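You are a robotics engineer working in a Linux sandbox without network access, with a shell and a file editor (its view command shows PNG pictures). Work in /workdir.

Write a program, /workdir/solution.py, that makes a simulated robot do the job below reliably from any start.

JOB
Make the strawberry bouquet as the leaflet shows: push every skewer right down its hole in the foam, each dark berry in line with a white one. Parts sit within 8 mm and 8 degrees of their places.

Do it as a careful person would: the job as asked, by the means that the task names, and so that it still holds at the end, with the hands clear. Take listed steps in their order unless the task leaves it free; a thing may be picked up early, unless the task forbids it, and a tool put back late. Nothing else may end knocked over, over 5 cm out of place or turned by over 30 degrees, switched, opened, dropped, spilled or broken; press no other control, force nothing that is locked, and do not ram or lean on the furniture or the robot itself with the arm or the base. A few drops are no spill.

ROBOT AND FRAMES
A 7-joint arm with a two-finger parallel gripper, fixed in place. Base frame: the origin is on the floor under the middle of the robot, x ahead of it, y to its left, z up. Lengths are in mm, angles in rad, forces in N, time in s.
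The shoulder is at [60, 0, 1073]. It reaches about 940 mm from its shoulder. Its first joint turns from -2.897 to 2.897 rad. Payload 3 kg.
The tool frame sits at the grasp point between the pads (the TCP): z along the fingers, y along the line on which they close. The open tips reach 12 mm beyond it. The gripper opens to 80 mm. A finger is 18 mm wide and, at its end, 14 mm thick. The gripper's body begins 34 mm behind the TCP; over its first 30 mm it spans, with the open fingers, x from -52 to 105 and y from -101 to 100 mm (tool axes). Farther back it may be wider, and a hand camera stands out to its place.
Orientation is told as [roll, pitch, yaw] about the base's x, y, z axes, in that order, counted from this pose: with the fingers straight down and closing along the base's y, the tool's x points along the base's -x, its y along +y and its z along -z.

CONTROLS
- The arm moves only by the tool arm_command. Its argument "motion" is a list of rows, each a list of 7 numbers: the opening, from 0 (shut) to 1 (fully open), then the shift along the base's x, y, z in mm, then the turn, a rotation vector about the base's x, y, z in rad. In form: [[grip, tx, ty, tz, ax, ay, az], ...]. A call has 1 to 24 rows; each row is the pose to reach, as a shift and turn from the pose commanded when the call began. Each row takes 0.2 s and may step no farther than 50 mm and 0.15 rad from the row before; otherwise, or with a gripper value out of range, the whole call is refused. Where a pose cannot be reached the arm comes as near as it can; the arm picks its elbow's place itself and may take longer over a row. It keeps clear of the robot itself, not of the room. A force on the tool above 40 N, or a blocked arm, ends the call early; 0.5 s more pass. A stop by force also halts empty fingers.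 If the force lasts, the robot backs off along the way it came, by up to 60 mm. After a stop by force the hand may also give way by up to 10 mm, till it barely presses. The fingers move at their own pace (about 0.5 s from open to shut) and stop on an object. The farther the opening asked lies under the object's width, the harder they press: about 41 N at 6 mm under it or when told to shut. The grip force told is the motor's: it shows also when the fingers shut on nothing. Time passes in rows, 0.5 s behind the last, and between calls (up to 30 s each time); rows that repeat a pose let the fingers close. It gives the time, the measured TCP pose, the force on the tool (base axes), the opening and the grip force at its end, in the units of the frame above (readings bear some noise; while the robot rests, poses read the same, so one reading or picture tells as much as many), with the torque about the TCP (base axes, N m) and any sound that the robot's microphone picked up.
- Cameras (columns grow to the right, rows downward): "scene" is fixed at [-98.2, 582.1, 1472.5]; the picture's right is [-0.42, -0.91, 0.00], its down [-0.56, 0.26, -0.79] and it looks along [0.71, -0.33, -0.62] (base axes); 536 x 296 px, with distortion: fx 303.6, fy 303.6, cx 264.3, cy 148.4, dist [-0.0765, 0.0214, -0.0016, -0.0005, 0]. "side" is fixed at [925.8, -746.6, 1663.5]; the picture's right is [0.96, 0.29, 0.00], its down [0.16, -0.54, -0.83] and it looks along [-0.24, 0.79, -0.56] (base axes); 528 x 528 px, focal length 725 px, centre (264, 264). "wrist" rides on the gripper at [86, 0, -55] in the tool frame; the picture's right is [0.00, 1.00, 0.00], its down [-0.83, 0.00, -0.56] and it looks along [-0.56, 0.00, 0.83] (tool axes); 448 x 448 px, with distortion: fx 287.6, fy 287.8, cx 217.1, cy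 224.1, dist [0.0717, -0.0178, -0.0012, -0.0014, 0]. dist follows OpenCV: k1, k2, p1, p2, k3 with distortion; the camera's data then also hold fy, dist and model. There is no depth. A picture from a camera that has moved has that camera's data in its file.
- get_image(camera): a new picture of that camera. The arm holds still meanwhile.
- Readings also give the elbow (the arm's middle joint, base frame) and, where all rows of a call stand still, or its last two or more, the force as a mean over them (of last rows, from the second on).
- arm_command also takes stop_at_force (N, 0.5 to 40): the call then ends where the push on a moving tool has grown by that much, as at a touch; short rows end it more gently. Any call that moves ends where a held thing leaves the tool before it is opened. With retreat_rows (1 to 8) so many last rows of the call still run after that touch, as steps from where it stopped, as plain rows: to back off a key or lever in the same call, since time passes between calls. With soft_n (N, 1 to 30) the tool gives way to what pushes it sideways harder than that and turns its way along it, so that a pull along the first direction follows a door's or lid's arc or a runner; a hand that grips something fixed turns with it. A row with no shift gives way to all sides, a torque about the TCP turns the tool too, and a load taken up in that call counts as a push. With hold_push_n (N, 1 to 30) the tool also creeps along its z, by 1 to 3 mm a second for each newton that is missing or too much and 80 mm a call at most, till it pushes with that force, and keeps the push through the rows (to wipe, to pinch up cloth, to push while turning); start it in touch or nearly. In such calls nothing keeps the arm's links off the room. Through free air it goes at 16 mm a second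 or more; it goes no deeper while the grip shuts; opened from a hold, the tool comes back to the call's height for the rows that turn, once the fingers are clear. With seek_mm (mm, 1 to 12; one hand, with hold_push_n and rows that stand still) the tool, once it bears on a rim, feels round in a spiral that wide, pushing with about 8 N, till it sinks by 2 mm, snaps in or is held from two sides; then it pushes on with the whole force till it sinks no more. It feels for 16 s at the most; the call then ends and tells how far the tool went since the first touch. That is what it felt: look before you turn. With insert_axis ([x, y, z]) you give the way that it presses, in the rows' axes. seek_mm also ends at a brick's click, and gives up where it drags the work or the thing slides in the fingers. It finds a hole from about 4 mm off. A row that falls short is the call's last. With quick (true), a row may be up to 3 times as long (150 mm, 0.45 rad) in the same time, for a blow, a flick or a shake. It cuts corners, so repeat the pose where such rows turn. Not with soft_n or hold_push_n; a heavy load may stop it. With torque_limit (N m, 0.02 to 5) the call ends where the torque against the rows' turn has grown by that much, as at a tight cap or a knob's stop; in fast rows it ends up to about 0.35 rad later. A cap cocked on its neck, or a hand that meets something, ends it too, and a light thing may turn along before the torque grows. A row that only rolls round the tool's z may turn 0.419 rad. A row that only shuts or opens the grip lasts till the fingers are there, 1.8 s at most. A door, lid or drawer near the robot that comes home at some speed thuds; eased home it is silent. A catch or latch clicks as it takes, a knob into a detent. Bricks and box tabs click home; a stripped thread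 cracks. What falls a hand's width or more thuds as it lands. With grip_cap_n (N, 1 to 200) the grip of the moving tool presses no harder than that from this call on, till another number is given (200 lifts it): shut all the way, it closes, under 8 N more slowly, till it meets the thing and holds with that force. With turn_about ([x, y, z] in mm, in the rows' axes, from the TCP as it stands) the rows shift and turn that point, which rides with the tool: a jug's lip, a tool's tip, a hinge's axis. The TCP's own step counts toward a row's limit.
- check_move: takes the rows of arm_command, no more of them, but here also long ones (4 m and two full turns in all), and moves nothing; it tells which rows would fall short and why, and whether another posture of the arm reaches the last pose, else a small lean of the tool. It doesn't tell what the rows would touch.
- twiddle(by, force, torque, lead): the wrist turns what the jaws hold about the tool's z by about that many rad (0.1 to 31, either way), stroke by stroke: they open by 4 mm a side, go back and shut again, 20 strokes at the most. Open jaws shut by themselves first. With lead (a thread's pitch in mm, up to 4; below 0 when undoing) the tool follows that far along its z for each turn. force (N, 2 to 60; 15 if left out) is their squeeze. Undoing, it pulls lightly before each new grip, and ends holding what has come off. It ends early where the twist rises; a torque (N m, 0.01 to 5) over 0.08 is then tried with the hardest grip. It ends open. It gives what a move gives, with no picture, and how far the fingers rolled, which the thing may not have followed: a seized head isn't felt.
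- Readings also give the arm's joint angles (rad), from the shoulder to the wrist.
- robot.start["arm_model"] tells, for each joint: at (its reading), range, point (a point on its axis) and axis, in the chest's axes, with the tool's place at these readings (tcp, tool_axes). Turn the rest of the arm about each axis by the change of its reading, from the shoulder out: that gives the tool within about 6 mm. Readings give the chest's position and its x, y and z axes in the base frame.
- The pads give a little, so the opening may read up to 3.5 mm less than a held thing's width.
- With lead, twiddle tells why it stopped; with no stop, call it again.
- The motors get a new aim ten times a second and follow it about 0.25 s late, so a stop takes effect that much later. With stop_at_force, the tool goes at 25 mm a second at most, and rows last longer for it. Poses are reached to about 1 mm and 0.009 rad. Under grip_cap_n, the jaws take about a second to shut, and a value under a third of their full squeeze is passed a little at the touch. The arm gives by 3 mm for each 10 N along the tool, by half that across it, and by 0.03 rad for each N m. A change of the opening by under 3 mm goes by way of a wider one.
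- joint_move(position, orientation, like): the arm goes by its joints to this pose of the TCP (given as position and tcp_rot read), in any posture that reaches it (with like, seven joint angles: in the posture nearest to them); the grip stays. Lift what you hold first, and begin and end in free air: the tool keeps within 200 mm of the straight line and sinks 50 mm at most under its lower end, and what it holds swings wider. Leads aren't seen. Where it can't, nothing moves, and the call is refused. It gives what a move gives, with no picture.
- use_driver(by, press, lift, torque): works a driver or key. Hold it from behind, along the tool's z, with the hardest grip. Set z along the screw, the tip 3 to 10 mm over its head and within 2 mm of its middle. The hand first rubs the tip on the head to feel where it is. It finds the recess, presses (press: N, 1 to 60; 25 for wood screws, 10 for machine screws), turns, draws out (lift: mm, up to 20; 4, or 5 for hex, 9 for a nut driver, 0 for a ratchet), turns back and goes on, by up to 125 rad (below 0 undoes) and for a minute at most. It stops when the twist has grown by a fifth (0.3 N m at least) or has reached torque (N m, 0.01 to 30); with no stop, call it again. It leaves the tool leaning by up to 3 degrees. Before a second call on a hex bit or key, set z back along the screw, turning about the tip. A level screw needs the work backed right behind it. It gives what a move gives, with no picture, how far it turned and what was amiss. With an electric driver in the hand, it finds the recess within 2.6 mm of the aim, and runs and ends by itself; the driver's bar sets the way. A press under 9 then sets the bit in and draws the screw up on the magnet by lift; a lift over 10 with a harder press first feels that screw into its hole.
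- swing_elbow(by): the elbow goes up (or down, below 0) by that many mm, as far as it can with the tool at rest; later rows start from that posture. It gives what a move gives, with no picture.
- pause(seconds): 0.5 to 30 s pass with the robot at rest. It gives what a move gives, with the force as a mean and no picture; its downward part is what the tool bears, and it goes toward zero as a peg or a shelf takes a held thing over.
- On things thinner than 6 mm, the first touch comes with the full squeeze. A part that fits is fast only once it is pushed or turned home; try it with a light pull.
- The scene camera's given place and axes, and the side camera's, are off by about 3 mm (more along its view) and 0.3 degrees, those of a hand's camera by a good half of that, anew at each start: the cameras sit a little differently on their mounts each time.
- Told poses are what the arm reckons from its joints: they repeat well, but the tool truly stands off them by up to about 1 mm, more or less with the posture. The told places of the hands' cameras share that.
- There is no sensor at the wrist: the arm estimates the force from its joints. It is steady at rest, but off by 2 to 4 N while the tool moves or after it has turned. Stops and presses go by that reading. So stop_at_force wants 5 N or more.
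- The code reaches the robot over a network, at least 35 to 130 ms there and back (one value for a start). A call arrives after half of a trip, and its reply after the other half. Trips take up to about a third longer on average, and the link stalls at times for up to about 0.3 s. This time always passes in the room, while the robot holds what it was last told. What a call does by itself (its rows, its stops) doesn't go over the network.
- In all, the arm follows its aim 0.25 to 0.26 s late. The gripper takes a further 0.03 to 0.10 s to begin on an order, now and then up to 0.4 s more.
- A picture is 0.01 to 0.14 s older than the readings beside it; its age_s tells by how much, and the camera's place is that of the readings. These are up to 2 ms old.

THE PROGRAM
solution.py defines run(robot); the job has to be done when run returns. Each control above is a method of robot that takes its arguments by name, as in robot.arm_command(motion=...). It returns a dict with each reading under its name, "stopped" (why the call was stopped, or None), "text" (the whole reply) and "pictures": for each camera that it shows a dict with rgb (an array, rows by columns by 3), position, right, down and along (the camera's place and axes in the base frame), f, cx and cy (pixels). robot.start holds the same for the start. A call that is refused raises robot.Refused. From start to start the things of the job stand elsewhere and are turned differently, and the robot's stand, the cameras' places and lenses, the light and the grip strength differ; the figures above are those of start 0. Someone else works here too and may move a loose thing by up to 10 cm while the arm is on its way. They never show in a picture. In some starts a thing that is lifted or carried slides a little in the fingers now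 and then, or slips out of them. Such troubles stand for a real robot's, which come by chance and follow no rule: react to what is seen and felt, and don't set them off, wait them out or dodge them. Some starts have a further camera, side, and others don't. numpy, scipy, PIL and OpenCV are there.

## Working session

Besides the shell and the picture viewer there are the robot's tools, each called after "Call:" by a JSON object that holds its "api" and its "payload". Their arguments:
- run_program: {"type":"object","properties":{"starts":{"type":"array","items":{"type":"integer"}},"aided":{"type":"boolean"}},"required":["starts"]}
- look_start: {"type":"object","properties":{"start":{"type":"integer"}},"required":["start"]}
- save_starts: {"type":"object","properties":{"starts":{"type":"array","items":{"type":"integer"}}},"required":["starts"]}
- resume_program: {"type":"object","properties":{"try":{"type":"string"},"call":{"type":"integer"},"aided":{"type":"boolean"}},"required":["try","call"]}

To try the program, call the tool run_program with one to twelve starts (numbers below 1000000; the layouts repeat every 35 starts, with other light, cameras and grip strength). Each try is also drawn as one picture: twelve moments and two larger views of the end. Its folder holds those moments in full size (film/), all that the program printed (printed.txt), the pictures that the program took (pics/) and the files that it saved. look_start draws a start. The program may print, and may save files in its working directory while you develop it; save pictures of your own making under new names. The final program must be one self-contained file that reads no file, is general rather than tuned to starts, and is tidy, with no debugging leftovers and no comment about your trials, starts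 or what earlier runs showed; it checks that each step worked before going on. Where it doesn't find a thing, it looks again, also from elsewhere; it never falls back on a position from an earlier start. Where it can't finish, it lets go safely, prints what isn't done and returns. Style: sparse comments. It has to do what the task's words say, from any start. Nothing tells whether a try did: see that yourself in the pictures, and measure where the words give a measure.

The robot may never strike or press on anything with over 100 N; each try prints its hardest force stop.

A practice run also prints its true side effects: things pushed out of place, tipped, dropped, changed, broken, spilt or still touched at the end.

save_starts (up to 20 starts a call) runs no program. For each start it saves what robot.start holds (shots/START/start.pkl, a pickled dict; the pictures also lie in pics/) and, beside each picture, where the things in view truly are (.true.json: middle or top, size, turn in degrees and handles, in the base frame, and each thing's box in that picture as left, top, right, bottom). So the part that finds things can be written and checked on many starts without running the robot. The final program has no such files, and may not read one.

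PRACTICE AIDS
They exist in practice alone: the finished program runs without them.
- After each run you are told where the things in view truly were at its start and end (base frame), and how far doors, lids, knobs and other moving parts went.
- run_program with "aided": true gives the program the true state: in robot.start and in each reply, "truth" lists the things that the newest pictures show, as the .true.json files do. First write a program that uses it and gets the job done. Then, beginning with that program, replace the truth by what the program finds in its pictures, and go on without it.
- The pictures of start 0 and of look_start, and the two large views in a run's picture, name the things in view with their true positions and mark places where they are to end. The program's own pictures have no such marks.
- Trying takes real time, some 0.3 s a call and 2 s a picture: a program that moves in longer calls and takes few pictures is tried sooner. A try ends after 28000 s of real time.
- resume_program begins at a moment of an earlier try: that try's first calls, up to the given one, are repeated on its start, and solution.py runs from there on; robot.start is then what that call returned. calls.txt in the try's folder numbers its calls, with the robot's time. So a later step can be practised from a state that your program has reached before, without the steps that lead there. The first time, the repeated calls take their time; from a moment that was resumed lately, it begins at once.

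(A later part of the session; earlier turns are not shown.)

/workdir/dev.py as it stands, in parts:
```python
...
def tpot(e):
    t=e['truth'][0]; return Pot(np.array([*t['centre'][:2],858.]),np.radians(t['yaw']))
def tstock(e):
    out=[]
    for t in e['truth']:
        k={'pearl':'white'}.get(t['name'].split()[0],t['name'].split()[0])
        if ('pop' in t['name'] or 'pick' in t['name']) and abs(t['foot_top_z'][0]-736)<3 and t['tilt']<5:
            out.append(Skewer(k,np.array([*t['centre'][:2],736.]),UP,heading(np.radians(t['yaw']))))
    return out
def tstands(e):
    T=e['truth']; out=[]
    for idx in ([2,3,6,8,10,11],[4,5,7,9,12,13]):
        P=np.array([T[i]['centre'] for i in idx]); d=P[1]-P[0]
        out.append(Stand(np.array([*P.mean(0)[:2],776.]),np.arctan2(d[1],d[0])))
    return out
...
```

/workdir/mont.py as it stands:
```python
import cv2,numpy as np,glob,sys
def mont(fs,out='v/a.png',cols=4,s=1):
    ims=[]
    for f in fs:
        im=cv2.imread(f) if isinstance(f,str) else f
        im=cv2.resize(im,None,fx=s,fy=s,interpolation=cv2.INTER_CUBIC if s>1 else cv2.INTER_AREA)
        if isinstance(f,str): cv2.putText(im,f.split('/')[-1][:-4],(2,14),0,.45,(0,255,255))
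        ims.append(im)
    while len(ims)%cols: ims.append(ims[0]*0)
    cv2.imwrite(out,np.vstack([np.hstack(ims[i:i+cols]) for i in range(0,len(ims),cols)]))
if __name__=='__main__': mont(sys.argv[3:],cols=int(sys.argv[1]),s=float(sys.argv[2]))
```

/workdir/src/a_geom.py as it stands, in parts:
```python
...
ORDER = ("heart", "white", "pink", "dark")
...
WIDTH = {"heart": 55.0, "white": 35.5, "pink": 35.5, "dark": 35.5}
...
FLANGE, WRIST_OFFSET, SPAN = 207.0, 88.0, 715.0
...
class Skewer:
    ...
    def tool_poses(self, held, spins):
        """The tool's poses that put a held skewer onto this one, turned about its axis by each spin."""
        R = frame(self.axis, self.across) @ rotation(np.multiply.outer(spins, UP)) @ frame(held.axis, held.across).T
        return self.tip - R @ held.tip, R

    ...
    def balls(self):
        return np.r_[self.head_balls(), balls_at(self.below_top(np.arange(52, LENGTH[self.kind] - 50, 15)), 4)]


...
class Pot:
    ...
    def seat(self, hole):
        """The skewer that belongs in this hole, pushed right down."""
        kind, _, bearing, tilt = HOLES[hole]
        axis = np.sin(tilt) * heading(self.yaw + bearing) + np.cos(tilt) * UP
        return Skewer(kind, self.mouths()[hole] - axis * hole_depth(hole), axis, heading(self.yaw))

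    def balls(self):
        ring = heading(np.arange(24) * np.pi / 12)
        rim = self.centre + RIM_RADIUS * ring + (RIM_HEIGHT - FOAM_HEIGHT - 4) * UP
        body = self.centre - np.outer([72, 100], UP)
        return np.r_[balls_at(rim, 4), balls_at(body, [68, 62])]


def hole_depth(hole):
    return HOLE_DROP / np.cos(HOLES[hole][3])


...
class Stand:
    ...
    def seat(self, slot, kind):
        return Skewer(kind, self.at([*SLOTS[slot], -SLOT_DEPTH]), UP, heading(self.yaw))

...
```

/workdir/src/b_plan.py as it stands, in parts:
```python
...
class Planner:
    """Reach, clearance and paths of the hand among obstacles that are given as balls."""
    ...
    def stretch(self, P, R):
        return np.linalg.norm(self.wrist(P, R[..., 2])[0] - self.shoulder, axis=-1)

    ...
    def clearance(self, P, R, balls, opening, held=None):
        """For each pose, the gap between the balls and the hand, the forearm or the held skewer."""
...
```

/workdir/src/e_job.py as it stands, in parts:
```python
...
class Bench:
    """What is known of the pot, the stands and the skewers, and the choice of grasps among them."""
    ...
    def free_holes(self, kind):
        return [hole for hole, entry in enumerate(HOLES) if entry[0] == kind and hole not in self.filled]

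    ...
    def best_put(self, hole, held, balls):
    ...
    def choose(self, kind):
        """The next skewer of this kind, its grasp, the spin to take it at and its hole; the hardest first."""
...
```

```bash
            raise Setback(f"no {kind} skewer can be taken to a free hole")
        return plans[max(pairs, key=lambda pair: costs[pair])]

    def plainness(self, eyes, tips):
        """How far the lines of sight through a held tip pass from all that could hide or mimic it."""
        pot, ring = self.pot, heading(np.arange(48) * np.pi / 24)
        clutter = [self.heads() + [0, 0, 0, 3], balls_at(pot.mouths(), MOUTH_RADIUS + 1)]
        clutter += [balls_at(pot.centre + (RIM_RADIUS - 2) * ring + rise * UP, 7) for rise in (4, -14)]
        clutter += [stand.balls() + [0, 0, 0, 10] for stand in self.stands]
        clutter += [balls_at(s.below_top(np.arange(45, LENGTH[s.kind] - 42, 6)), 3) for s in self.skewers()]
        ways = tips - eyes
        foam, table = (eyes + ways * (z - eyes[:, 2:]) / np.minimum(ways[:, 2:], -1)
                       for z in (pot.centre[2], self.table))
        ends = np.where(np.linalg.norm(foam - pot.centre, axis=1, keepdims=True) < RIM_RADIUS, foam, table)
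        astray = np.linalg.norm((ends - pot.centre)[:, :2], axis=1)
        return sight_gap(eyes, ends, np.vstack(clutter)), astray


class Job:
    def __init__(self, robot):
        self.robot, self.arm = robot, Arm(robot)
        model, chest = robot.start["arm_model"], np.array(robot.start["chest position"], float)
        self.planner = Planner(chest + np.array(model["point"][1]) @ np.array(robot.start["chest axes"]))
        self.bench = Bench(self.planner)
        self.mount = np.zeros(6)
        self.held = None  # the skewer in the fingers, in the tool's frame
        self.grip_record = None  # a view and the opening when its head's place there was last known

    # Moving and looking

    def look(self):
        return View(self.robot.get_image(camera="wrist")["pictures"]["wrist"], self.mount)

    def expect(self, moved):
        if self.held and self.arm.width < WIDTH[self.held.kind] / 3:
            raise Setback(f"the {self.held.kind} skewer left the fingers")
        if not moved:
            raise Setback(f"the arm fell short ({self.arm.reply['stopped'] or 'out of reach'})")

    def go(self, p, R):
        arm, bench = self.arm, self.bench
        balls, floor = (bench.balls(), bench.pot.centre[2] + 8) if bench.pot else (np.zeros((1, 4)), 0)
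        path = self.planner.path(arm.aim, (p, R), balls, floor, max(arm.opening, arm.width), self.held)
        if path is None:
            raise Setback("there is no clear way for the hand")
        self.expect(arm.travel(*path))

    def slide(self, p, R, skewer, rises, step, **options):
        """Moves along the skewer's axis between two rises above the pose (p, R)."""
        rises = np.linspace(*rises, int(abs(rises[1] - rises[0]) / step) + 2)
        poses = [self.planner.within_reach(p + rise * skewer.axis, R, skewer.tip + rise * skewer.axis)
                 for rise in rises]
        return self.arm.follow(self.arm.steps_to(*poses[0], step) + poses[1:], **options)

    def look_at(self, target, distance, outlook, margin=30):
        """Takes the camera at least this far from the target, clear of everything, and looks."""
        out = unit((target - self.planner.shoulder) * [1, 1, 0])
        z = outlook[0] * out + outlook[1] * np.cross(UP, out) - UP
        for extra in range(0, 300, 15):
            p, R = self.planner.viewpoint(target, distance + extra, z, np.clip(outlook[2], -3.1, 1.6))
            if not self.bench.pot or self.planner.clearance(p[None], R[None], self.bench.balls(), 80,
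                                                            self.held)[0] > margin:
                break
        self.go(p, R)
        if not self.held:
            self.arm.raise_elbow(bearing_of(self.planner.wrist(p, R[:, 2])[0] - self.planner.shoulder))
        return self.look()

    def in_the_way(self, without=None):
        balls = [self.bench.heads(without), pad_balls(self.arm.p, self.arm.R, self.arm.width)]
        return np.vstack(balls + ([self.held.placed(self.arm.p, self.arm.R).balls()] if self.held else []))

    # Finding the pot, the stands and the skewers

    def survey(self):
        base, bench = self.planner.shoulder, self.bench
        for turn, radius in ((25, 680), (-20, 680), (65, 680), (-60, 680), (5, 520), (45, 520), (-40, 520)):
            view = self.look_at(base + radius * heading(np.radians(turn)) - 300 * UP, 620, OUTLOOKS[0])
            bench.pot = find_pot(view, (base[2] - 320, base[2] - 120))
            if bench.pot:
                break
        else:
            raise Setback("the pot is nowhere to be seen")
        sightings, views = [(view, *sight_holes(view, bench.pot, NO_BALLS))], [view]
        for outlook in OUTLOOKS[2], OUTLOOKS[4], OUTLOOKS[1], OUTLOOKS[3]:
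            views.append(self.look_at(bench.pot.centre, 270, outlook))
            pot = find_pot(views[-1], bench.pot.centre[2] + np.array([-40, 40]))
            if pot:
                sightings.append((views[-1], *sight_holes(views[-1], self.settle_pot(pot), NO_BALLS)))
        if len(sightings) < 4:
            raise Setback("the pot's holes don't show from enough sides")
        bench.pot, self.mount = calibrate(sightings, bench.pot)
        self.find_stands(views)
        # The heart faces the robot across the line of the stands.
        left, right = (f(bench.stands, key=lambda s: bearing_of(s.centre - base)) for f in (max, min))
        line = bearing_of(right.centre - left.centre)
        bench.pot.yaw = line + wrap(bench.pot.yaw - line, np.pi / 2)
        for stand in bench.stands:
            stand.yaw = line + wrap(stand.yaw - line, np.pi)
        self.take_stock()

    def settle_pot(self, pot):
        pot.yaw = self.bench.pot.yaw + wrap(pot.yaw - self.bench.pot.yaw, np.pi / 2)
        self.bench.pot = pot
        return pot

    def find_stands(self, views):
        bench = self.bench
        bench.stands, level = [], bench.table + STAND_SIZE[2]
        offset = bench.pot.centre - self.planner.shoulder
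        further = [self.planner.shoulder + rotation(turn * UP) @ offset for turn in (0.45, -0.45, 0.9, -0.9, 0)]

        def is_new(block):
            return all(np.linalg.norm(block.centre - s.centre) > STAND_SIZE[1] for s in bench.stands)

        while len(bench.stands) < 2:
            if not views and not further:
                raise Setback("the two stands are nowhere to be seen")
            view = views.pop(0) if views else self.look_at(further.pop(0), 520, OUTLOOKS[0])
            for block in wooden_blocks(view, level):
                stand = track_stand(view, block, NO_BALLS)
                if stand and is_new(stand):
                    bench.stands.append(stand)

    def watch_stand(self, stand, outlook):
        """Looks at a stand and brings its place up to date."""
        for attempt, outlook in enumerate((outlook, *OUTLOOKS)):
            view = self.look_at(stand.centre + 60 * UP, 340 + 40 * attempt, outlook, 60)
            blocks = [b for b in wooden_blocks(view, stand.centre[2]) if np.linalg.norm(b.centre - stand.centre) < 170]
            for guess in (stand, *blocks):
                found = track_stand(view, guess, self.in_the_way() if guess is stand else NO_BALLS)
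                if found:
                    stand.centre, stand.yaw = found.centre, stand.yaw + wrap(found.yaw - stand.yaw, np.pi)
                    return view
        raise Setback("a stand is no longer to be seen")

    def take_stock(self):
        """Finds which skewer is in which slot, from more and more sides until none is missing."""
        bench, fits = self.bench, {}
        wanted = {kind: len(bench.free_holes(kind)) for kind in ORDER}
        for count, outlook in enumerate(OUTLOOKS[:4], 1):
            for stand in bench.stands[::(-1) ** count]:
                view = self.watch_stand(stand, outlook)
                for slot in range(len(SLOTS)):
                    for kind in filter(wanted.get, ORDER):
                        fit = locate_head(view, stand.seat(slot, kind), np.eye(3), [(-4, 4), (-4, 4), (-.5, .5)],
                                          pad_balls(self.arm.p, self.arm.R, self.arm.width))[1]
                        fits.setdefault((stand, slot, kind), []).append(fit)
                stand.stock = {}
            scores = {key: np.median(values) if count > 2 else min(values) for key, values in fits.items()}
            for stand, slot, kind in sorted(scores, key=scores.get, reverse=True):
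                if scores[stand, slot, kind] > 0.3 and len(bench.stocked(kind)) < wanted[kind]:
                    stand.stock.setdefault(slot, kind)
            if count > 1 and len(bench.stocked()) == sum(wanted.values()):
                return

    def follow_pot(self, view, least=4):
        pot = track_pot(view, self.bench.pot, self.in_the_way(), least)
        return pot and self.settle_pot(pot)

    def watch_pot(self, roll):
        """Looks at the pot and brings its place up to date."""
        bench = self.bench
        for attempt, outlook in enumerate(((0.2 - 0.2 * np.cos(roll), 0, roll), *OUTLOOKS)):
            view = self.look_at(bench.pot.centre, 330 + 25 * attempt, outlook)
            if self.follow_pot(view):
                return view
            pot = find_pot(view, bench.pot.centre[2] + np.array([-20, 20]))
            if pot:
                pot.centre = view.on_level(view.project(pot.centre), bench.pot.centre[2])[0]
                self.settle_pot(pot)
                if self.follow_pot(view):
                    return view
        raise Setback("the pot is no longer to be seen")

    # One skewer

    def take(self, place, held, spin):
        arm, (stand, slot), kind = self.arm, place, held.kind
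        arm.opening = WIDTH[kind] + 18
        target = stand.seat(slot, kind)
        roll = self.planner.roll(*target.tool_poses(held, spin))
        self.watch_stand(stand, (0.2 - 0.2 * np.cos(roll), 0, roll))
        if np.linalg.norm(stand.seat(slot, kind).tip - target.tip) > 6:
            raise Setback("the stand has moved")
        target = stand.seat(slot, kind)
        p, R = target.tool_poses(held, spin)
        self.go(*self.planner.within_reach(p + LIFT * UP, R, target.tip + LIFT * UP))
        shift, fit = locate_head(self.look(), target, np.eye(3), [(-9, 9), (-9, 9), (-.7, .7)], self.in_the_way(place))
        if fit < 0.3:
            raise Setback(f"the {kind} skewer is not in its slot")
        target.axis = unit(target.waist + shift - target.tip)
        p = p + shift
        self.expect(self.slide(p, R, target, (LIFT, 0), 12))
        arm.grip(0, grip_cap_n=GRIP_FORCE)
        if abs(arm.width - WIDTH[kind]) > 5:
            raise Setback(f"the fingers missed the {kind} skewer")
        self.held, self.grip_record = target.seen_from(arm.p, arm.R), (self.look(), arm.width)
        self.held.tip[1] -= self.held.waist[1]
        del stand.stock[slot]
        self.expect(self.slide(p, R, target, (0, LIFT), 10))
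        self.measure_head(self.look())
        sunk = stand.centre[2] + 12 - self.held.placed(arm.p, arm.R).tip[2]
        if sunk > 0:
            self.expect(self.slide(p, R, target, (LIFT, LIFT + sunk), 10))

    def measure_head(self, view):
        """Finds the held head anew if it has moved in the fingers."""
        arm, (before, width) = self.arm, self.grip_record
        skewer = self.held.placed(arm.p, arm.R)
        if head_drift(before, view, skewer) < 4.5 and abs(arm.width - width) < 0.7:
            return
        shift, fit = locate_head(view, skewer, frame(skewer.axis, arm.R[:, 1]).T, [(-1.4, 1.4), (-3, 3), (-20, 10)],
                                 pad_balls(arm.p, arm.R, arm.width))
        if fit > 0.25:
            self.held = replace(self.held, tip=self.held.tip + shift @ arm.R)

    def measure_held(self, view):
        """Brings the held skewer's place in the fingers up to date; False if its tip doesn't show plainly."""
        arm = self.arm
        for _ in range(2):
            self.measure_head(view)
            skewer, shown = trace_stick(view, self.held.placed(arm.p, arm.R))
            if not shown or self.bench.plainness(view.eye[None], skewer.tip[None])[0][0] < 1.5:
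                return False
            self.held = skewer.seen_from(arm.p, arm.R)
        return True

    def stage(self, p, R, attempt):
        """A pose near (p, R) from which the whole held stick shows, its tip against a plain ground."""
        span = np.r_[-130:-40:18, -40:41:8, 58:131:18]
        shifts = np.stack(np.meshgrid(span, span, [5, 25, 60, 110]), -1).reshape(-1, 3)
        P, held = p + shifts, self.held
        P = P[(self.planner.stretch(P, R) < SPAN) & np.isfinite(self.planner.strain(P, R))]
        eyes, Rs = P + R @ CAMERA_PLACE, np.broadcast_to(R, (len(P), 3, 3))
        plain, astray = self.bench.plainness(eyes, P + R @ held.tip)
        shown = np.min([sight_gap(eyes, P + R @ point, self.bench.heads())
                        for point in held.below_top(np.linspace(50, LENGTH[held.kind], 7))], 0)
        gap = self.planner.clearance(P, Rs, self.bench.balls(), self.arm.width, held)
        wanted = 9 + 6 * attempt
        merit = (np.minimum(np.minimum(plain, shown - 2), wanted) + 2 * np.minimum(gap, 10)
                 - 0.05 * np.linalg.norm(P - p, axis=1) - 0.03 * np.maximum(astray - 150, 0))
        return P[merit.argmax()], R

    def plan_put(self, hole):
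        """The hole, if need be another one, and the best way to it with the skewer as it now lies in the fingers."""
        balls = self.bench.balls()
        for hole in sorted(self.bench.free_holes(self.held.kind), key=lambda h: h != hole):
            option = self.bench.best_put(hole, self.held, balls)
            if option:
                return hole, option
        raise Setback(f"the {self.held.kind} skewer can't be brought to a hole")

    def over_hole(self, hole, spin):
        seat = self.bench.pot.seat(hole)
        p, R = seat.tool_poses(self.held, spin)
        rise = (hole_depth(hole) + HOVER) * seat.axis
        return self.planner.within_reach(p + rise, R, seat.tip + rise)

    def insert(self, hole):
        arm, bench = self.arm, self.bench
        hole, option = self.plan_put(hole)
        roll = self.planner.roll(*self.over_hole(hole, option.spin))
        self.measure_held(self.watch_pot(roll))
        unseen = 0
        for _ in range(10):
            hole, option = self.plan_put(hole)
            expected = self.held
            self.go(*self.stage(*self.over_hole(hole, option.spin), unseen))
            staged = self.look()
            if not self.measure_held(staged):
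                unseen += 1
                continue
            if np.linalg.norm(self.held.tip - expected.tip) > 6:
                continue
            pot_seen = self.follow_pot(staged, 3)
            self.go(*self.over_hole(hole, option.spin))
            hovering = self.look()
            if not (self.follow_pot(hovering, 3) or pot_seen):
                before = bench.pot
                self.watch_pot(roll)
                if np.linalg.norm(bench.pot.mouths() - before.mouths(), axis=1).max() > 2:
                    continue
                self.go(*self.over_hole(hole, option.spin))
                hovering = self.look()
            skewer = self.held.placed(arm.p, arm.R)
            if head_drift(staged, hovering, skewer) > 0.9:
                continue

            seat, depth = bench.pot.seat(hole), hole_depth(hole)
            p, R = seat.tool_poses(self.held, option.spin)
            p = p + 0.7 * (self.held.placed(*arm.aim).tip - skewer.tip)
            entered = self.slide(p, R, seat, (depth + HOVER, depth - ENTRY), 4, stop_at_force=8)
            self.expect(True)
            if entered and head_drift(hovering, self.look(), self.held.placed(arm.p, arm.R)) < 3.5:
                self.push_home(hole, p, R, option.short)
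                return hole
            self.expect(self.slide(p, R, seat, (self.rise(seat), depth + HOVER), 5))
        raise Setback(f"the {self.held.kind} skewer doesn't find its hole")

    def rise(self, seat):
        return (self.held.placed(*self.arm.aim).tip - seat.tip) @ seat.axis

    def push_home(self, hole, p, R, short):
        arm, seat, depth = self.arm, self.bench.pot.seat(hole), hole_depth(hole)
        self.slide(p, R, seat, (depth - ENTRY, short or -3), 5, stop_at_force=16)
        rise, self.held = self.rise(seat), None
        arm.grip(WIDTH[seat.kind] + 10)
        self.bench.filled.add(hole)
        self.expect(self.slide(p, R, seat, (rise, max(depth + HOVER, rise + 44)), 10))
        self.press_down(hole, rise > 2)

    def height_in_hole(self, view, hole):
        seat = self.bench.pot.seat(hole)
        shift, fit = locate_head(view, seat, frame(seat.axis, view.eye - seat.tip).T, [(-2, 2), (-4, 4), (-3, 42)],
                                 self.in_the_way(hole))
        return shift @ seat.axis if fit > 0.3 else None

    def press_down(self, hole, anyway):
        """Presses a skewer down with the shut fingertips for as long as it stands high."""
        arm, seat = self.arm, self.bench.pot.seat(hole)
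        for attempt in range(3):
            height = self.height_in_hole(self.look(), hole)
            if not (anyway and attempt == 0) and (height is None or height < 4):
                return
            back = arm.aim
            p, R = seat.below_top(0) - 12 * back[1][:, 2], back[1]
            start = (back[0] - p) @ seat.axis
            arm.grip(0)
            self.slide(p, R, seat, (start, -2), 5, stop_at_force=10 + 4 * attempt)
            self.expect(self.slide(p, R, seat, ((arm.aim[0] - p) @ seat.axis, start), 10))
            arm.opening = WIDTH[seat.kind] + 10
            self.expect(arm.line(*back))

    def let_go(self):
        """Opens the fingers and draws the hand back along them."""
        self.held = None
        self.arm.grip(max(self.arm.width + 10, 46))
        p, R = self.arm.aim
        self.arm.line(*self.planner.within_reach(p - 30 * R[:, 2] + 20 * UP, R, p), step=10)

    def build(self):
        bench = self.bench
        self.survey()
        for kind in ORDER:
            for _ in range(len(bench.free_holes(kind)) + 6):
                if not bench.free_holes(kind) or not bench.stocked(kind):
                    break
                try:
                    place, held, spin, hole = bench.choose(kind)
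                    self.take(place, held, spin)
                    self.insert(hole)
                except Setback as setback:
                    print(f"Starting over with a {kind} skewer: {setback}.")
                    self.let_go()
                    self.take_stock()
        self.arm.opening = 80
        for roll in (0, -1.5):
            view = self.watch_pot(roll)
            print(heart_turn(view, bench.pot.seat(0)), [self.height_in_hole(view, h) for h in range(13)])


def run(robot):
    Job(robot).build()
E
python3 - <<'E'
s=open('/workdir/src/b_plan.py').read()
a=s.index('    def line('); b=s.index('    def travel')
s=s[:a]+'''    def steps_to(self, p, R, step):
        p0, R0 = self.aim
        turn = Rotation.from_matrix(R @ R0.T).as_rotvec()
        count = int(max(np.linalg.norm(p - p0) / step, np.linalg.norm(turn) / min(0.12, step / 150))) + 1
        return [(p0 + share * (p - p0), rotation(share * turn) @ R0) for share in np.arange(1, count + 1) / count]

    def line(self, p, R, step=15.0, **options):
        return self.follow(self.steps_to(p, R, step), **options)

'''+s[b:]
s=s.rstrip()+'''

    def raise_elbow(self, bearing):
        """Brings a sagging elbow back over the line to the wrist; needs free air around the hand."""
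        joints = list(self.reply["joint angles"])
        if abs(joints[2]) > 0.45:
            joints[0], joints[2], joints[4] = float(bearing), 0.0, 0.0
            try:
                self.read(self.robot.joint_move(position=self.reply["position"],
                                                orientation=self.reply["tcp_rot"], like=joints))
            except self.robot.Refused:
                self.read(self.robot.swing_elbow(by=200))
            self.aim = (self.p, self.R)


'''
open('/workdir/src/b_plan.py','w').write(s)
E
cat > src/x_log.py <<'E'


# ---- development logging
import pickle, time, sys, traceback
np.set_printoptions(suppress=True,precision=1,linewidth=200)
_run=run
def run(robot):
    LOG=[]; TXT=open('log.txt','w'); S=dict(t=0,truth=robot.start.get('truth'),job=None,hc=None)
    def say(*a): print('%.1f'%S['t'],*a,file=TXT,flush=True)
    def stack():
        f=sys._getframe(2); n=[]
        while f:
            if isinstance(f.f_locals.get('self'),Job) and f.f_code.co_name!='w': n.append(f.f_code.co_name)
            f=f.f_back
        return '<'.join(n[:-1])
    def near(p): return min(S['truth'][1:],key=lambda t:np.linalg.norm(t['centre']-p))
    def terr():
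        j=S['job']
        if not S['truth'] or not j or not j.held: return None
        k=j.held.placed(j.arm.p,j.arm.R); c=k.below_top(LENGTH[k.kind]/2)
        return (near(c)['centre']-c)@frame(k.axis,j.arm.R[:,1])
    def fmt(x):
        if isinstance(x,(float,np.floating)): return '%.2f'%x
        if isinstance(x,(tuple,list)): return '('+' '.join(map(fmt,x))+')'
        if isinstance(x,Skewer): return f'{x.kind}{x.tip}'
        if isinstance(x,(Pot,Stand)): return f'{x.centre}{np.degrees(x.yaw):.1f}'
        if isinstance(x,Option): return 'cost %.1f spin %.0f short %.0f'%(x.cost,np.degrees(x.spin),x.short)
        if isinstance(x,View): return 'view'
        if isinstance(x,np.ndarray) and x.ndim>1: return ''
        return str(x)
    class R:
        start=robot.start; Refused=robot.Refused
        def __getattr__(s,n):
            def call(**kw):
                o=getattr(robot,n)(**kw); S['t']=o.get('t',S['t']); old=S['truth']; S['truth']=o.get('truth'); j=S['job']; tag=stack(); S['n']=S.get('n',0)+1
                if old and S['truth'] and (np.linalg.norm(np.subtract(old[0]['centre'],S['truth'][0]['centre']))>1.5 or abs(old[0]['yaw']-S['truth'][0]['yaw'])>1.5): say('!! POT',old[0]['centre'],old[0]['yaw'],S['truth'][0]['centre'],S['truth'][0]['yaw'],tag)
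                if n=='get_image':
                    c=dict(o['pictures']['wrist']); c['rgb']=cv2.imencode('.png',c['rgb'])[1]
                    LOG.append(dict(tag=tag,n=S['n'],pic=c,truth=S['truth'],p=j.arm.p,R=j.arm.R,width=j.arm.width,filled=sorted(j.bench.filled),held=j.held and dict(vars(j.held)),mount=j.mount,
                        pot=j.bench.pot and dict(vars(j.bench.pot)),stands=[dict(vars(k),stock=dict(k.stock)) for k in j.bench.stands]))
                    say('PIC',S['n'],tag,'w',j.arm.width,'terr',terr())
                elif 'position' in o:
                    extra=[l for l in o['text'].split('\n') if not l.startswith(('t:','pos','tcp','wrist','mom','grip','fing','joint','elbow','chest','mean'))]
                    bad=extra or np.linalg.norm(o['wrist_force'])>14
                    say('!!' if bad else '  ',S['n'],n,tag,o['position'],'F',o['wrist_force'],'w',o['gripper_width'],'q',np.array(o['joint angles']),*extra)
                return o
            return call
    def spy(owner,name,after=None):
        f=owner[name] if isinstance(owner,dict) else getattr(owner,name)
        def w(*a,**k):
            t=time.process_time(); r=f(*a,**k); t=time.process_time()-t
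            if 'take_stock' not in stack() or name!='locate_head':
                if name!='path' or t>1 or r is None or r[2].min()<5: say('     ',name,fmt(r) if name!='path' else r and r[2].min(),'cpu %.1f'%t if t>.5 else '',after(*a) if after else '')
            return r
        owner.__setitem__(name,w) if isinstance(owner,dict) else setattr(owner,name,w)
    G=globals()
    for n in ('locate_head','trace_stick','head_drift','track_stand','find_pot','calibrate','heart_turn','fallen_skewers'):
        if n in G: spy(G,n)
    spy(G,'track_pot',lambda *a:S['truth'] and (S['truth'][0]['centre'][:2],S['truth'][0]['yaw']))
    spy(Planner,'path'); spy(Bench,'choose'); spy(Job,'plan_put'); spy(Job,'stage',lambda j,p,*a:p)
    spy(Job,'measure_held',lambda *a:terr()); spy(Job,'take_stock',lambda j:[k.stock for k in j.bench.stands])
    init=Job.__init__
    def ini(j,r): init(j,r); S['job']=j
    Job.__init__=ini
    sinit=Setback.__init__
    def si(e,*a): Exception.__init__(e,*a); say('!! SETBACK',*a,stack(),S['truth'] and [(t['name'][:4],t['centre'],t['tilt']) for t in S['truth'] if t['tilt']>35])
    Setback.__init__=si
    try: _run(R())
    except BaseException:
        say('!! CRASH',traceback.format_exc()); raise
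    finally:
        pickle.dump(LOG,open('log.pkl','wb')); say('END',S['truth'])
E
cat > mk.sh <<'E'
cd /workdir; cat src/[a-f]_*.py > solution.py; [ "$1" = final ] || cat src/x_log.py >> solution.py; python3 -c "import ast;ast.parse(open('solution.py').read())"
E
sh mk.sh; cat base.py study.py | head -70
```

```text
import numpy as np, cv2, pickle
from scipy.spatial.transform import Rotation as Rot
R0=np.diag([-1.,1,-1])
CAMP=np.array([85.1,0,-55.6]); CAMA=np.array([[0,1,0],[-0.8269,0,-0.5624],[-0.5624,0,0.8269]])
def unit(v): v=np.array(v,float); return v/np.linalg.norm(v)
class Arm:
    def __init__(s,robot):
        s.r=robot; s.take(robot.start); s.cp=s.p.copy(); s.cR=s.R.copy(); s.g=min(1,s.last['gripper_width']/80)
    def take(s,o):
        s.last=o; s.p=np.array(o['position']); s.R=Rot.from_euler('xyz',o['tcp_rot']).as_matrix()@R0
        return o
    def go(s,p,R=None,g=None,step=40,ang=0.12,hold=0,**kw):
        R=s.cR if R is None else R; p=np.array(p,float)
        if g is not None: s.g=g
        rv=Rot.from_matrix(R@s.cR.T).as_rotvec(); d=p-s.cp
        n=int(max(1,np.ceil(np.linalg.norm(d)/step),np.ceil(np.linalg.norm(rv)/ang)))
        fr=[k/n for k in range(1,n+1)]+[1]*hold; f0=0
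        while fr:
            ch,fr=fr[:24],fr[24:]
            o=s.take(s.r.arm_command(motion=[[s.g,*map(float,d*(f-f0)),*map(float,rv*(f-f0))] for f in ch],**kw)); f0=ch[-1]
            if o['stopped']:
                print('STOP',o['text']); s.cp=s.p.copy(); s.cR=s.R.copy(); return o
        s.cp=p; s.cR=R
        return o
    def pic(s,cam='wrist'):
        o=s.r.get_image(camera=cam); return o
def campose(pos,target,right):
    a=unit(np.array(target)-pos); r=np.array(right,float); r=unit(r-a*(a@r)); d=np.cross(a,r)
    R=np.array([r,d,a]).T@CAMA
    R=Rot.from_matrix(R).as_matrix()
    return np.array(pos)-R@CAMP,R
from util import *
import sys
Z=np.array([0,0,1.]); SH=np.array([60,0,1073.])
def unit(v): return v/np.linalg.norm(v,axis=-1,keepdims=True)
def box(q,c,h):
    d=np.abs(q-np.float32(c))-np.float32(h); return np.linalg.norm(np.maximum(d,0),axis=-1)+np.minimum(d.max(-1),0)
def cap(q,a,b,r):
    a=np.float32(a);b=np.float32(b); t=np.clip((q-a)@(b-a)/((b-a)@(b-a)),0,1); return np.linalg.norm(q-a-t[...,None]*(b-a),axis=-1)-r
def hand(q,w=46):
    t=q.copy(); t[...,0]=np.maximum(np.abs(q[...,0])-np.clip(-q[...,2]-34,0,70)*.19,0)
    f=q.copy(); f[...,1]=np.abs(q[...,1])-w/2
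    return np.minimum.reduce([box(t,(0,0,-71),(18.5,102,37)),box(q,(-41,0,-61.5),(11,17,18)),cap(q,(92,-5,-65),(92,5,-65),17),cap(q,(30,0,-92),(85,0,-72),7),
      cap(q,(0,0,-140),(0,0,-250),46),box(f,(0,7,3),(9,7,9)),box(f,(0,17,-20),(10,9,14))])
def clear(P,R,obs):
    q=np.einsum('nmi,nij->nmj',(obs[None,:,:3]-P[:,None]).astype(np.float32),R.astype(np.float32))
    return (hand(q)-obs[:,3]).min(1)
def reach(P,R):
    z=R[...,2]; v=P-207*z-SH; al=(v*z).sum(-1); pe=v-al[...,None]*z; n=np.linalg.norm(pe,axis=-1); u=pe/n[...,None]
    q7=np.arctan2((u*R[...,1]).sum(-1),-(u*R[...,0]).sum(-1))
    return np.hypot(n-88,al),q7
def pop(tip,ax,L):
    return np.array([[*(tip+ax*(L-d)),r] for d,r in [(8,8.5),(17,14.5),(29,18.3)]]+[[*(tip+ax*d),3] for d in np.arange(60,L-44,15)])
def heart(tip,e):
    return np.array([[*(tip+Z*(242-d)+e*s*u),3.5] for u,d in [(6,4),(13,3),(20,5),(24,11),(24,19),(19,27),(12,35),(4,43)] for s in(1,-1)]+[[*(tip+Z*d),3] for d in np.arange(60,200,15)])
def holes(c,yaw):
    out=[]
    for kind,r,t,a0,L in [('w',26,14,45,201),('p',50,26,0,166),('d',50,26,45,166)]:
        for k in range(4):
            a=yaw+np.radians(a0+90*k); e=np.array([np.cos(a),np.sin(a),0]); ax=e*np.sin(np.radians(t))+Z*np.cos(np.radians(t))
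            out.append((kind,np.array([*c[:2],857])+r*e,ax,L,45/ax[2],e))
    return out
if __name__=='__main__':
  for s in [18,0,7,33]:
    T=truth(s); c=np.array(T[0]['centre']); yaw=np.radians(T[0]['yaw']); Hs=holes(c,yaw)
    ob0=[heart(np.array([*c[:2],812]),np.array([np.cos(yaw),np.sin(yaw),0]))]
    print('layout',s,np.linalg.norm(c[:2]-SH[:2]))
    for i,(kind,m,ax,L,dep,e) in enumerate(Hs):
        obs=np.vstack(ob0+[pop(h[1]-h[2]*h[4],h[2],h[3]) for j,h in enumerate(Hs) if j!=i and j//4<=i//4])
        xr=unit(e-ax*(ax@e)); F=np.array([xr,np.cross(-ax,xr),-ax]).T
```

```bash
cd /workdir && cat > t7.py <<'E'
from dev import *
import json
from multiprocessing import Pool
def one(s):
    T=json.load(open(f'shots/{s}/pics/000_scene.true.json'))['things']; e=dict(truth=T)
    pl=Planner(np.array([60,0,1073.])); b=Bench(pl); b.pot=tpot(e); b.stands=tstands(e)
    for k in tstock(e):
        st,sl=min(((st,sl) for st in b.stands for sl in range(8)),key=lambda a:np.linalg.norm(a[0].seat(a[1],k.kind).tip-k.tip)); st.stock[sl]=k.kind
    out=[]; t=time.process_time()
    for kind in ORDER:
        while b.free_holes(kind):
            try: (st,sl),held,spin,hole=b.choose(kind)
            except Setback: out.append('FAIL'); break
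            o=b.best_put(hole,held,b.balls()); seat=b.pot.seat(hole); p,R=seat.tool_poses(held,o.spin)
            g=min(pl.clearance((p+r*seat.axis)[None],R[None],b.balls(),WIDTH[kind]+10)[0] for r in np.arange(o.short,60,4))
            ov=pl.stretch(p+seat.axis*(hole_depth(hole)+8),R)-SPAN
            p,R=st.seat(sl,kind).tool_poses(held,spin); g2=pl.clearance(p[None],R[None],b.balls((st,sl)),WIDTH[kind]+18)[0]
            if o.cost>10 or g2<7: out.append('%s l%.0f s%.0f g%.0f/%.0f o%.0f'%(kind[0],np.degrees(np.arcsin(-held.axis[0])),o.short,g,min(g2,30),max(ov,0)))
            del st.stock[sl]; b.filled.add(hole)
    return s,round(np.linalg.norm((b.pot.centre-pl.shoulder)[:2])),round(time.process_time()-t),' | '.join(out)
if __name__=='__main__':
    for r in Pool(2).map(one,range(35)): print(*r)
E
OMP_NUM_THREADS=1 python3 t7.py
```

```text
0 632 2 
1 651 2 d l20 s33 g13/22 o0
2 650 2 p l30 s24 g11/21 o0 | d l15 s24 g9/30 o0
3 644 2 d l20 s33 g13/30 o0
4 671 2 d l25 s33 g9/9 o0
5 613 2 
6 641 2 d l15 s24 g13/18 o4
7 686 2 d l30 s33 g8/21 o0
8 682 2 p l30 s33 g8/21 o0 | d l20 s33 g13/30 o0 | d l10 s24 g12/23 o2
9 643 2 d l20 s33 g13/22 o0 | d l0 s0 g9/26 o0
10 648 2 d l20 s24 g9/30 o0
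11 663 2 p l30 s33 g13/21 o0 | d l15 s24 g9/18 o0
12 632 2 
13 681 2 d l30 s33 g8/30 o0
14 668 2 p l30 s24 g11/28 o0 | d l20 s33 g13/30 o0
15 674 2 p l30 s33 g13/21 o0 | d l20 s33 g13/22 o0
16 624 2 d l0 s0 g9/21 o0
17 665 2 d l25 s33 g12/22 o0
18 692 2 p l30 s33 g13/21 o3 | d l25 s33 g9/22 o5
19 624 2 
20 675 2 p l30 s33 g9/28 o0 | d l20 s33 g13/30 o0
21 629 2 
22 625 2 
23 670 2 p l25 s33 g11/22 o2 | d l20 s33 g13/30 o0
24 625 2 d l10 s24 g16/21 o0
25 607 2 
26 658 2 d l25 s33 g12/22 o0 | d l0 s0 g9/20 o0
27 643 2 d l20 s33 g13/30 o0 | d l5 s0 g7/19 o0
28 623 2 
29 600 2 
30 633 2 
31 613 2 
32 670 2 d l25 s33 g9/22 o0 | d l0 s0 g9/30 o0
33 670 2 d l25 s33 g9/16 o0
34 667 2 p l25 s33 g11/21 o2 | d l15 s24 g9/21 o0 | d l10 s24 g12/23 o0
```

Call:
{"api": "run_program", "payload": {"starts": [0,8,18], "aided": true}}

```text
start 0: the program ran to its end; ended at 475 s after 327 calls; force stops 0; side effects: none; picture: runs/010_start0/film.png
truly, at the start (base frame, mm): weighted tin planter pot middle [601.0, 327.0, 799.0], turned -66.0 degrees; heart pick middle [864.0, 87.0, 857.0], turned -76.0 degrees; pearl berry pop middle [400.0, 554.0, 837.0], turned -61.0 degrees; pearl berry pop middle [473.0, 423.0, 837.0], turned -61.0 degrees; pearl berry pop middle [876.0, 206.0, 837.0], turned -76.0 degrees; pearl berry pop middle [912.0, 61.0, 837.0], turned -76.0 degrees; pink berry pop middle [330.0, 516.0, 819.0], turned -61.0 degrees; dark berry pop middle [816.0, 114.0, 819.0], turned -76.0 degrees; pink berry pop middle [366.0, 450.0, 819.0], turned -61.0 degrees; dark berry pop middle [798.0, 187.0, 819.0], turned -76.0 degrees; pink berry pop middle [403.0, 385.0, 819.0], turned -61.0 degrees; dark berry pop middle [436.0, 489.0, 819.0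], turned -61.0 degrees; pink berry pop middle [834.0, 42.0, 819.0], turned -76.0 degrees; dark berry pop middle [894.0, 134.0, 819.0], turned -76.0 degrees
truly, at the end (base frame, mm): weighted tin planter pot middle [601.0, 327.0, 799.0], turned -67.0 degrees; heart pick middle [600.0, 330.0, 933.0], turned -67.0 degrees; pearl berry pop middle [616.0, 365.0, 909.0], turned -105.0 degrees; pearl berry pop middle [639.0, 313.0, 909.0], turned -107.0 degrees; pearl berry pop middle [562.0, 342.0, 909.0], turned -107.0 degrees; pearl berry pop middle [586.0, 289.0, 909.0], turned -15.0 degrees; pink berry pop middle [661.0, 354.0, 886.0], turned 45.0 degrees; dark berry pop middle [577.0, 266.0, 886.0], turned -31.0 degrees; pink berry pop middle [541.0, 302.0, 886.0], turned -111.0 degrees; dark berry pop middle [662.0, 304.0, 886.0], turned -167.0 degrees; pink berry pop middle [575.0, 388.0, 886.0], turned -44.0 degrees; dark berry pop middle [540.0, 352.0, 886.0], turned 15.0 degrees; pink berry pop middle [627.0, 267.0, 886.0], turned -34.0 degrees; dark berry pop middle [624.0, 388.0, 887.0], turned 10.0 degrees; drying stand middle [402.0, 470.0, 753.0], turned -61.0 degrees; bouquet leaflet middle [796.0, 532.0, 863.0], turned -44.0 degrees
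truly, parts that move: pink treat box lid flap turns from 90 (shut) to 0 (open) degrees: 0 at the start, 0 to 0 on the way, 0 at the end
0.008726646259971648 [np.float64(1.2829865820434903), np.float64(3.9124192782285405), np.float64(3.3583339670482184), np.float64(0.9125344493225831), np.float64(2.2821472718415463), np.float64(2.427882838916189), None, np.float64(2.6246372751528027), np.float64(3.959147409551999), np.float64(1.9312462985979046), np.float64(2.7637891811141535), np.float64(3.336558821481155), np.float64(2.582498599002064)]
0.0 [np.float64(2.3295212332812816), np.float64(3.4909666841181264), np.float64(2.2424424759613526), np.float64(2.5674680900944473), np.float64(-3.749052703123988), np.float64(2.9186917050622947), np.float64(2.552803394802413), np.float64(2.300520992874493), np.float64(3.1833411145214034), np.float64(1.2680048375511777), None, np.float64(2.0152599973915852), np.float64(1.577280515134953)]

start 8: the program ran to its end; ended at 488 s after 336 calls; force stops 0; side effects: none; picture: runs/010_start8/film.png
truly, at the start (base frame, mm): weighted tin planter pot middle [691.0, -258.0, 799.0], turned -106.0 degrees; heart pick middle [572.0, -552.0, 857.0], turned -93.0 degrees; pearl berry pop middle [676.0, 131.0, 837.0], turned -75.0 degrees; pearl berry pop middle [715.0, -14.0, 837.0], turned -75.0 degrees; pearl berry pop middle [618.0, -441.0, 837.0], turned -93.0 degrees; pearl berry pop middle [610.0, -591.0, 837.0], turned -93.0 degrees; pink berry pop middle [599.0, 110.0, 819.0], turned -75.0 degrees; dark berry pop middle [534.0, -512.0, 819.0], turned -93.0 degrees; pink berry pop middle [619.0, 37.0, 819.0], turned -75.0 degrees; dark berry pop middle [538.0, -437.0, 819.0], turned -93.0 degrees;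 pink berry pop middle [638.0, -35.0, 819.0], turned -75.0 degrees; dark berry pop middle [696.0, 58.0, 819.0], turned -75.0 degrees; pink berry pop middle [530.0, -587.0, 819.0], turned -93.0 degrees; dark berry pop middle [614.0, -516.0, 819.0], turned -93.0 degrees
truly, at the end (base frame, mm): weighted tin planter pot middle [691.0, -258.0, 799.0], turned -107.0 degrees; heart pick middle [690.0, -255.0, 933.0], turned -106.0 degrees; pearl berry pop middle [671.0, -222.0, 909.0], turned -129.0 degrees; pearl berry pop middle [655.0, -277.0, 909.0], turned -55.0 degrees; pearl berry pop middle [727.0, -239.0, 909.0], turned -85.0 degrees; pearl berry pop middle [711.0, -294.0, 909.0], turned -98.0 degrees; pink berry pop middle [628.0, -239.0, 886.0], turned -175.0 degrees; dark berry pop middle [722.0, -316.0, 886.0], turned -154.0 degrees; pink berry pop middle [672.0, -321.0, 886.0], turned -54.0 degrees; dark berry pop middle [659.0, -200.0, 886.0], turned 30.0 degrees; pink berry pop middle [710.0, -195.0, 886.0], turned -74.0 degrees; dark berry pop middle [749.0, -227.0, 886.0], turned -109.0 degrees; pink berry pop middle [753.0, -277.0, 886.0], turned -178.0 degrees; dark berry pop middle [633.0, -289.0, 886.0], turned -54.0 degrees; bouquet leaflet middle [920.0, -296.0, 863.0], turned -84.0 degrees; drying stand middle [574.0, -513.0, 753.0], turned -93.0 degrees
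truly, parts that move: pink treat box lid flap turns from 90 (shut) to 0 (open) degrees: 0 at the start, 0 to 0 on the way, 0 at the end
0.017453292519943295 [np.float64(-2.599546016166694), np.float64(4.125639305864735), np.float64(4.168868575964059), np.float64(0.7433462458216459), np.float64(1.60116896859202), np.float64(1.7852079964780627), None, np.float64(2.854557041160297), np.float64(2.2285028178759276), np.float64(2.860277715071831), np.float64(2.129038975866113), np.float64(3.417178369816379), np.float64(2.918957281236821)]
-0.03490658503988659 [np.float64(0.19090314919203485), np.float64(3.689884577927338), None, np.float64(2.541816056213846), np.float64(-5.5186574831637225), np.float64(2.2668012670581783), np.float64(2.2025009808096963), np.float64(2.1123676052158613), np.float64(3.0044300047940595), np.float64(2.2102290655323946), None, np.float64(2.130256734531335), np.float64(4.953531480553555)]

start 18: the program ran to its end; ended at 458 s after 323 calls; force stops 0; side effects: none; picture: runs/010_start18/film.png
truly, at the start (base frame, mm): weighted tin planter pot middle [676.0, 316.0, 799.0], turned -42.0 degrees; heart pick middle [851.0, 95.0, 857.0], turned -68.0 degrees; pearl berry pop middle [393.0, 533.0, 837.0], turned -9.0 degrees; pearl berry pop middle [541.0, 509.0, 837.0], turned -9.0 degrees; pearl berry pop middle [846.0, 215.0, 837.0], turned -68.0 degrees; pearl berry pop middle [902.0, 75.0, 837.0], turned -68.0 degrees; pink berry pop middle [380.0, 454.0, 819.0], turned -9.0 degrees; dark berry pop middle [800.0, 115.0, 819.0], turned -68.0 degrees; pink berry pop middle [455.0, 442.0, 819.0], turned -9.0 degrees; dark berry pop middle [772.0, 185.0, 819.0], turned -68.0 degrees; pink berry pop middle [529.0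, 431.0, 819.0], turned -9.0 degrees; dark berry pop middle [467.0, 521.0, 819.0], turned -9.0 degrees; pink berry pop middle [828.0, 46.0, 819.0], turned -68.0 degrees; dark berry pop middle [874.0, 145.0, 819.0], turned -68.0 degrees; drying stand middle [461.0, 483.0, 753.0], turned -9.0 degrees
truly, at the end (base frame, mm): weighted tin planter pot middle [676.0, 317.0, 799.0], turned -42.0 degrees; heart pick middle [677.0, 319.0, 933.0], turned -42.0 degrees; pearl berry pop middle [636.0, 315.0, 909.0], turned -44.0 degrees; pearl berry pop middle [675.0, 358.0, 909.0], turned -20.0 degrees; pearl berry pop middle [717.0, 320.0, 909.0], turned -71.0 degrees; pearl berry pop middle [678.0, 276.0, 909.0], turned -41.0 degrees; pink berry pop middle [725.0, 273.0, 886.0], turned 40.0 degrees; dark berry pop middle [742.0, 321.0, 886.0], turned -98.0 degrees; pink berry pop middle [632.0, 269.0, 886.0], turned -69.0 degrees; dark berry pop middle [611.0, 313.0, 886.0], turned 113.0 degrees; pink berry pop middle [627.0, 361.0, 886.0], turned 29.0 degrees; dark berry pop middle [673.0, 382.0, 886.0], turned -29.0 degrees; pink berry pop middle [720.0, 365.0, 886.0], turned -130.0 degrees; dark berry pop middle [680.0, 251.0, 886.0], turned -7.0 degrees; bouquet leaflet middle [874.0, 451.0, 863.0], turned -45.0 degrees; drying stand middle [837.0, 131.0, 753.0], turned -68.0 degrees
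truly, parts that move: pink treat box lid flap turns from 90 (shut) to 0 (open) degrees: 0 at the start, 0 to 0 on the way, 0 at the end
0.39269908169872414 [np.float64(2.2921839045365773), np.float64(4.221775608572244), np.float64(4.204246901680244), np.float64(0.2956149205295625), np.float64(2.6637072909252), np.float64(1.3781748112747538), None, np.float64(2.5545287718244056), np.float64(1.9867537657705996), None, np.float64(2.384491484892596), np.float64(4.729296522376291), np.float64(2.486400937516666)]
-0.026179938779914945 [np.float64(2.589929687429595), np.float64(4.145106088662066), None, np.float64(3.2663837816682952), np.float64(-8.895814926482494), np.float64(2.9633429560187836), np.float64(2.5495017456825035), np.float64(2.1978674907564844), np.float64(3.4810119360726803), np.float64(3.0716014399278078), None, np.float64(2.414413393095582), np.float64(5.623043236180592)]
```

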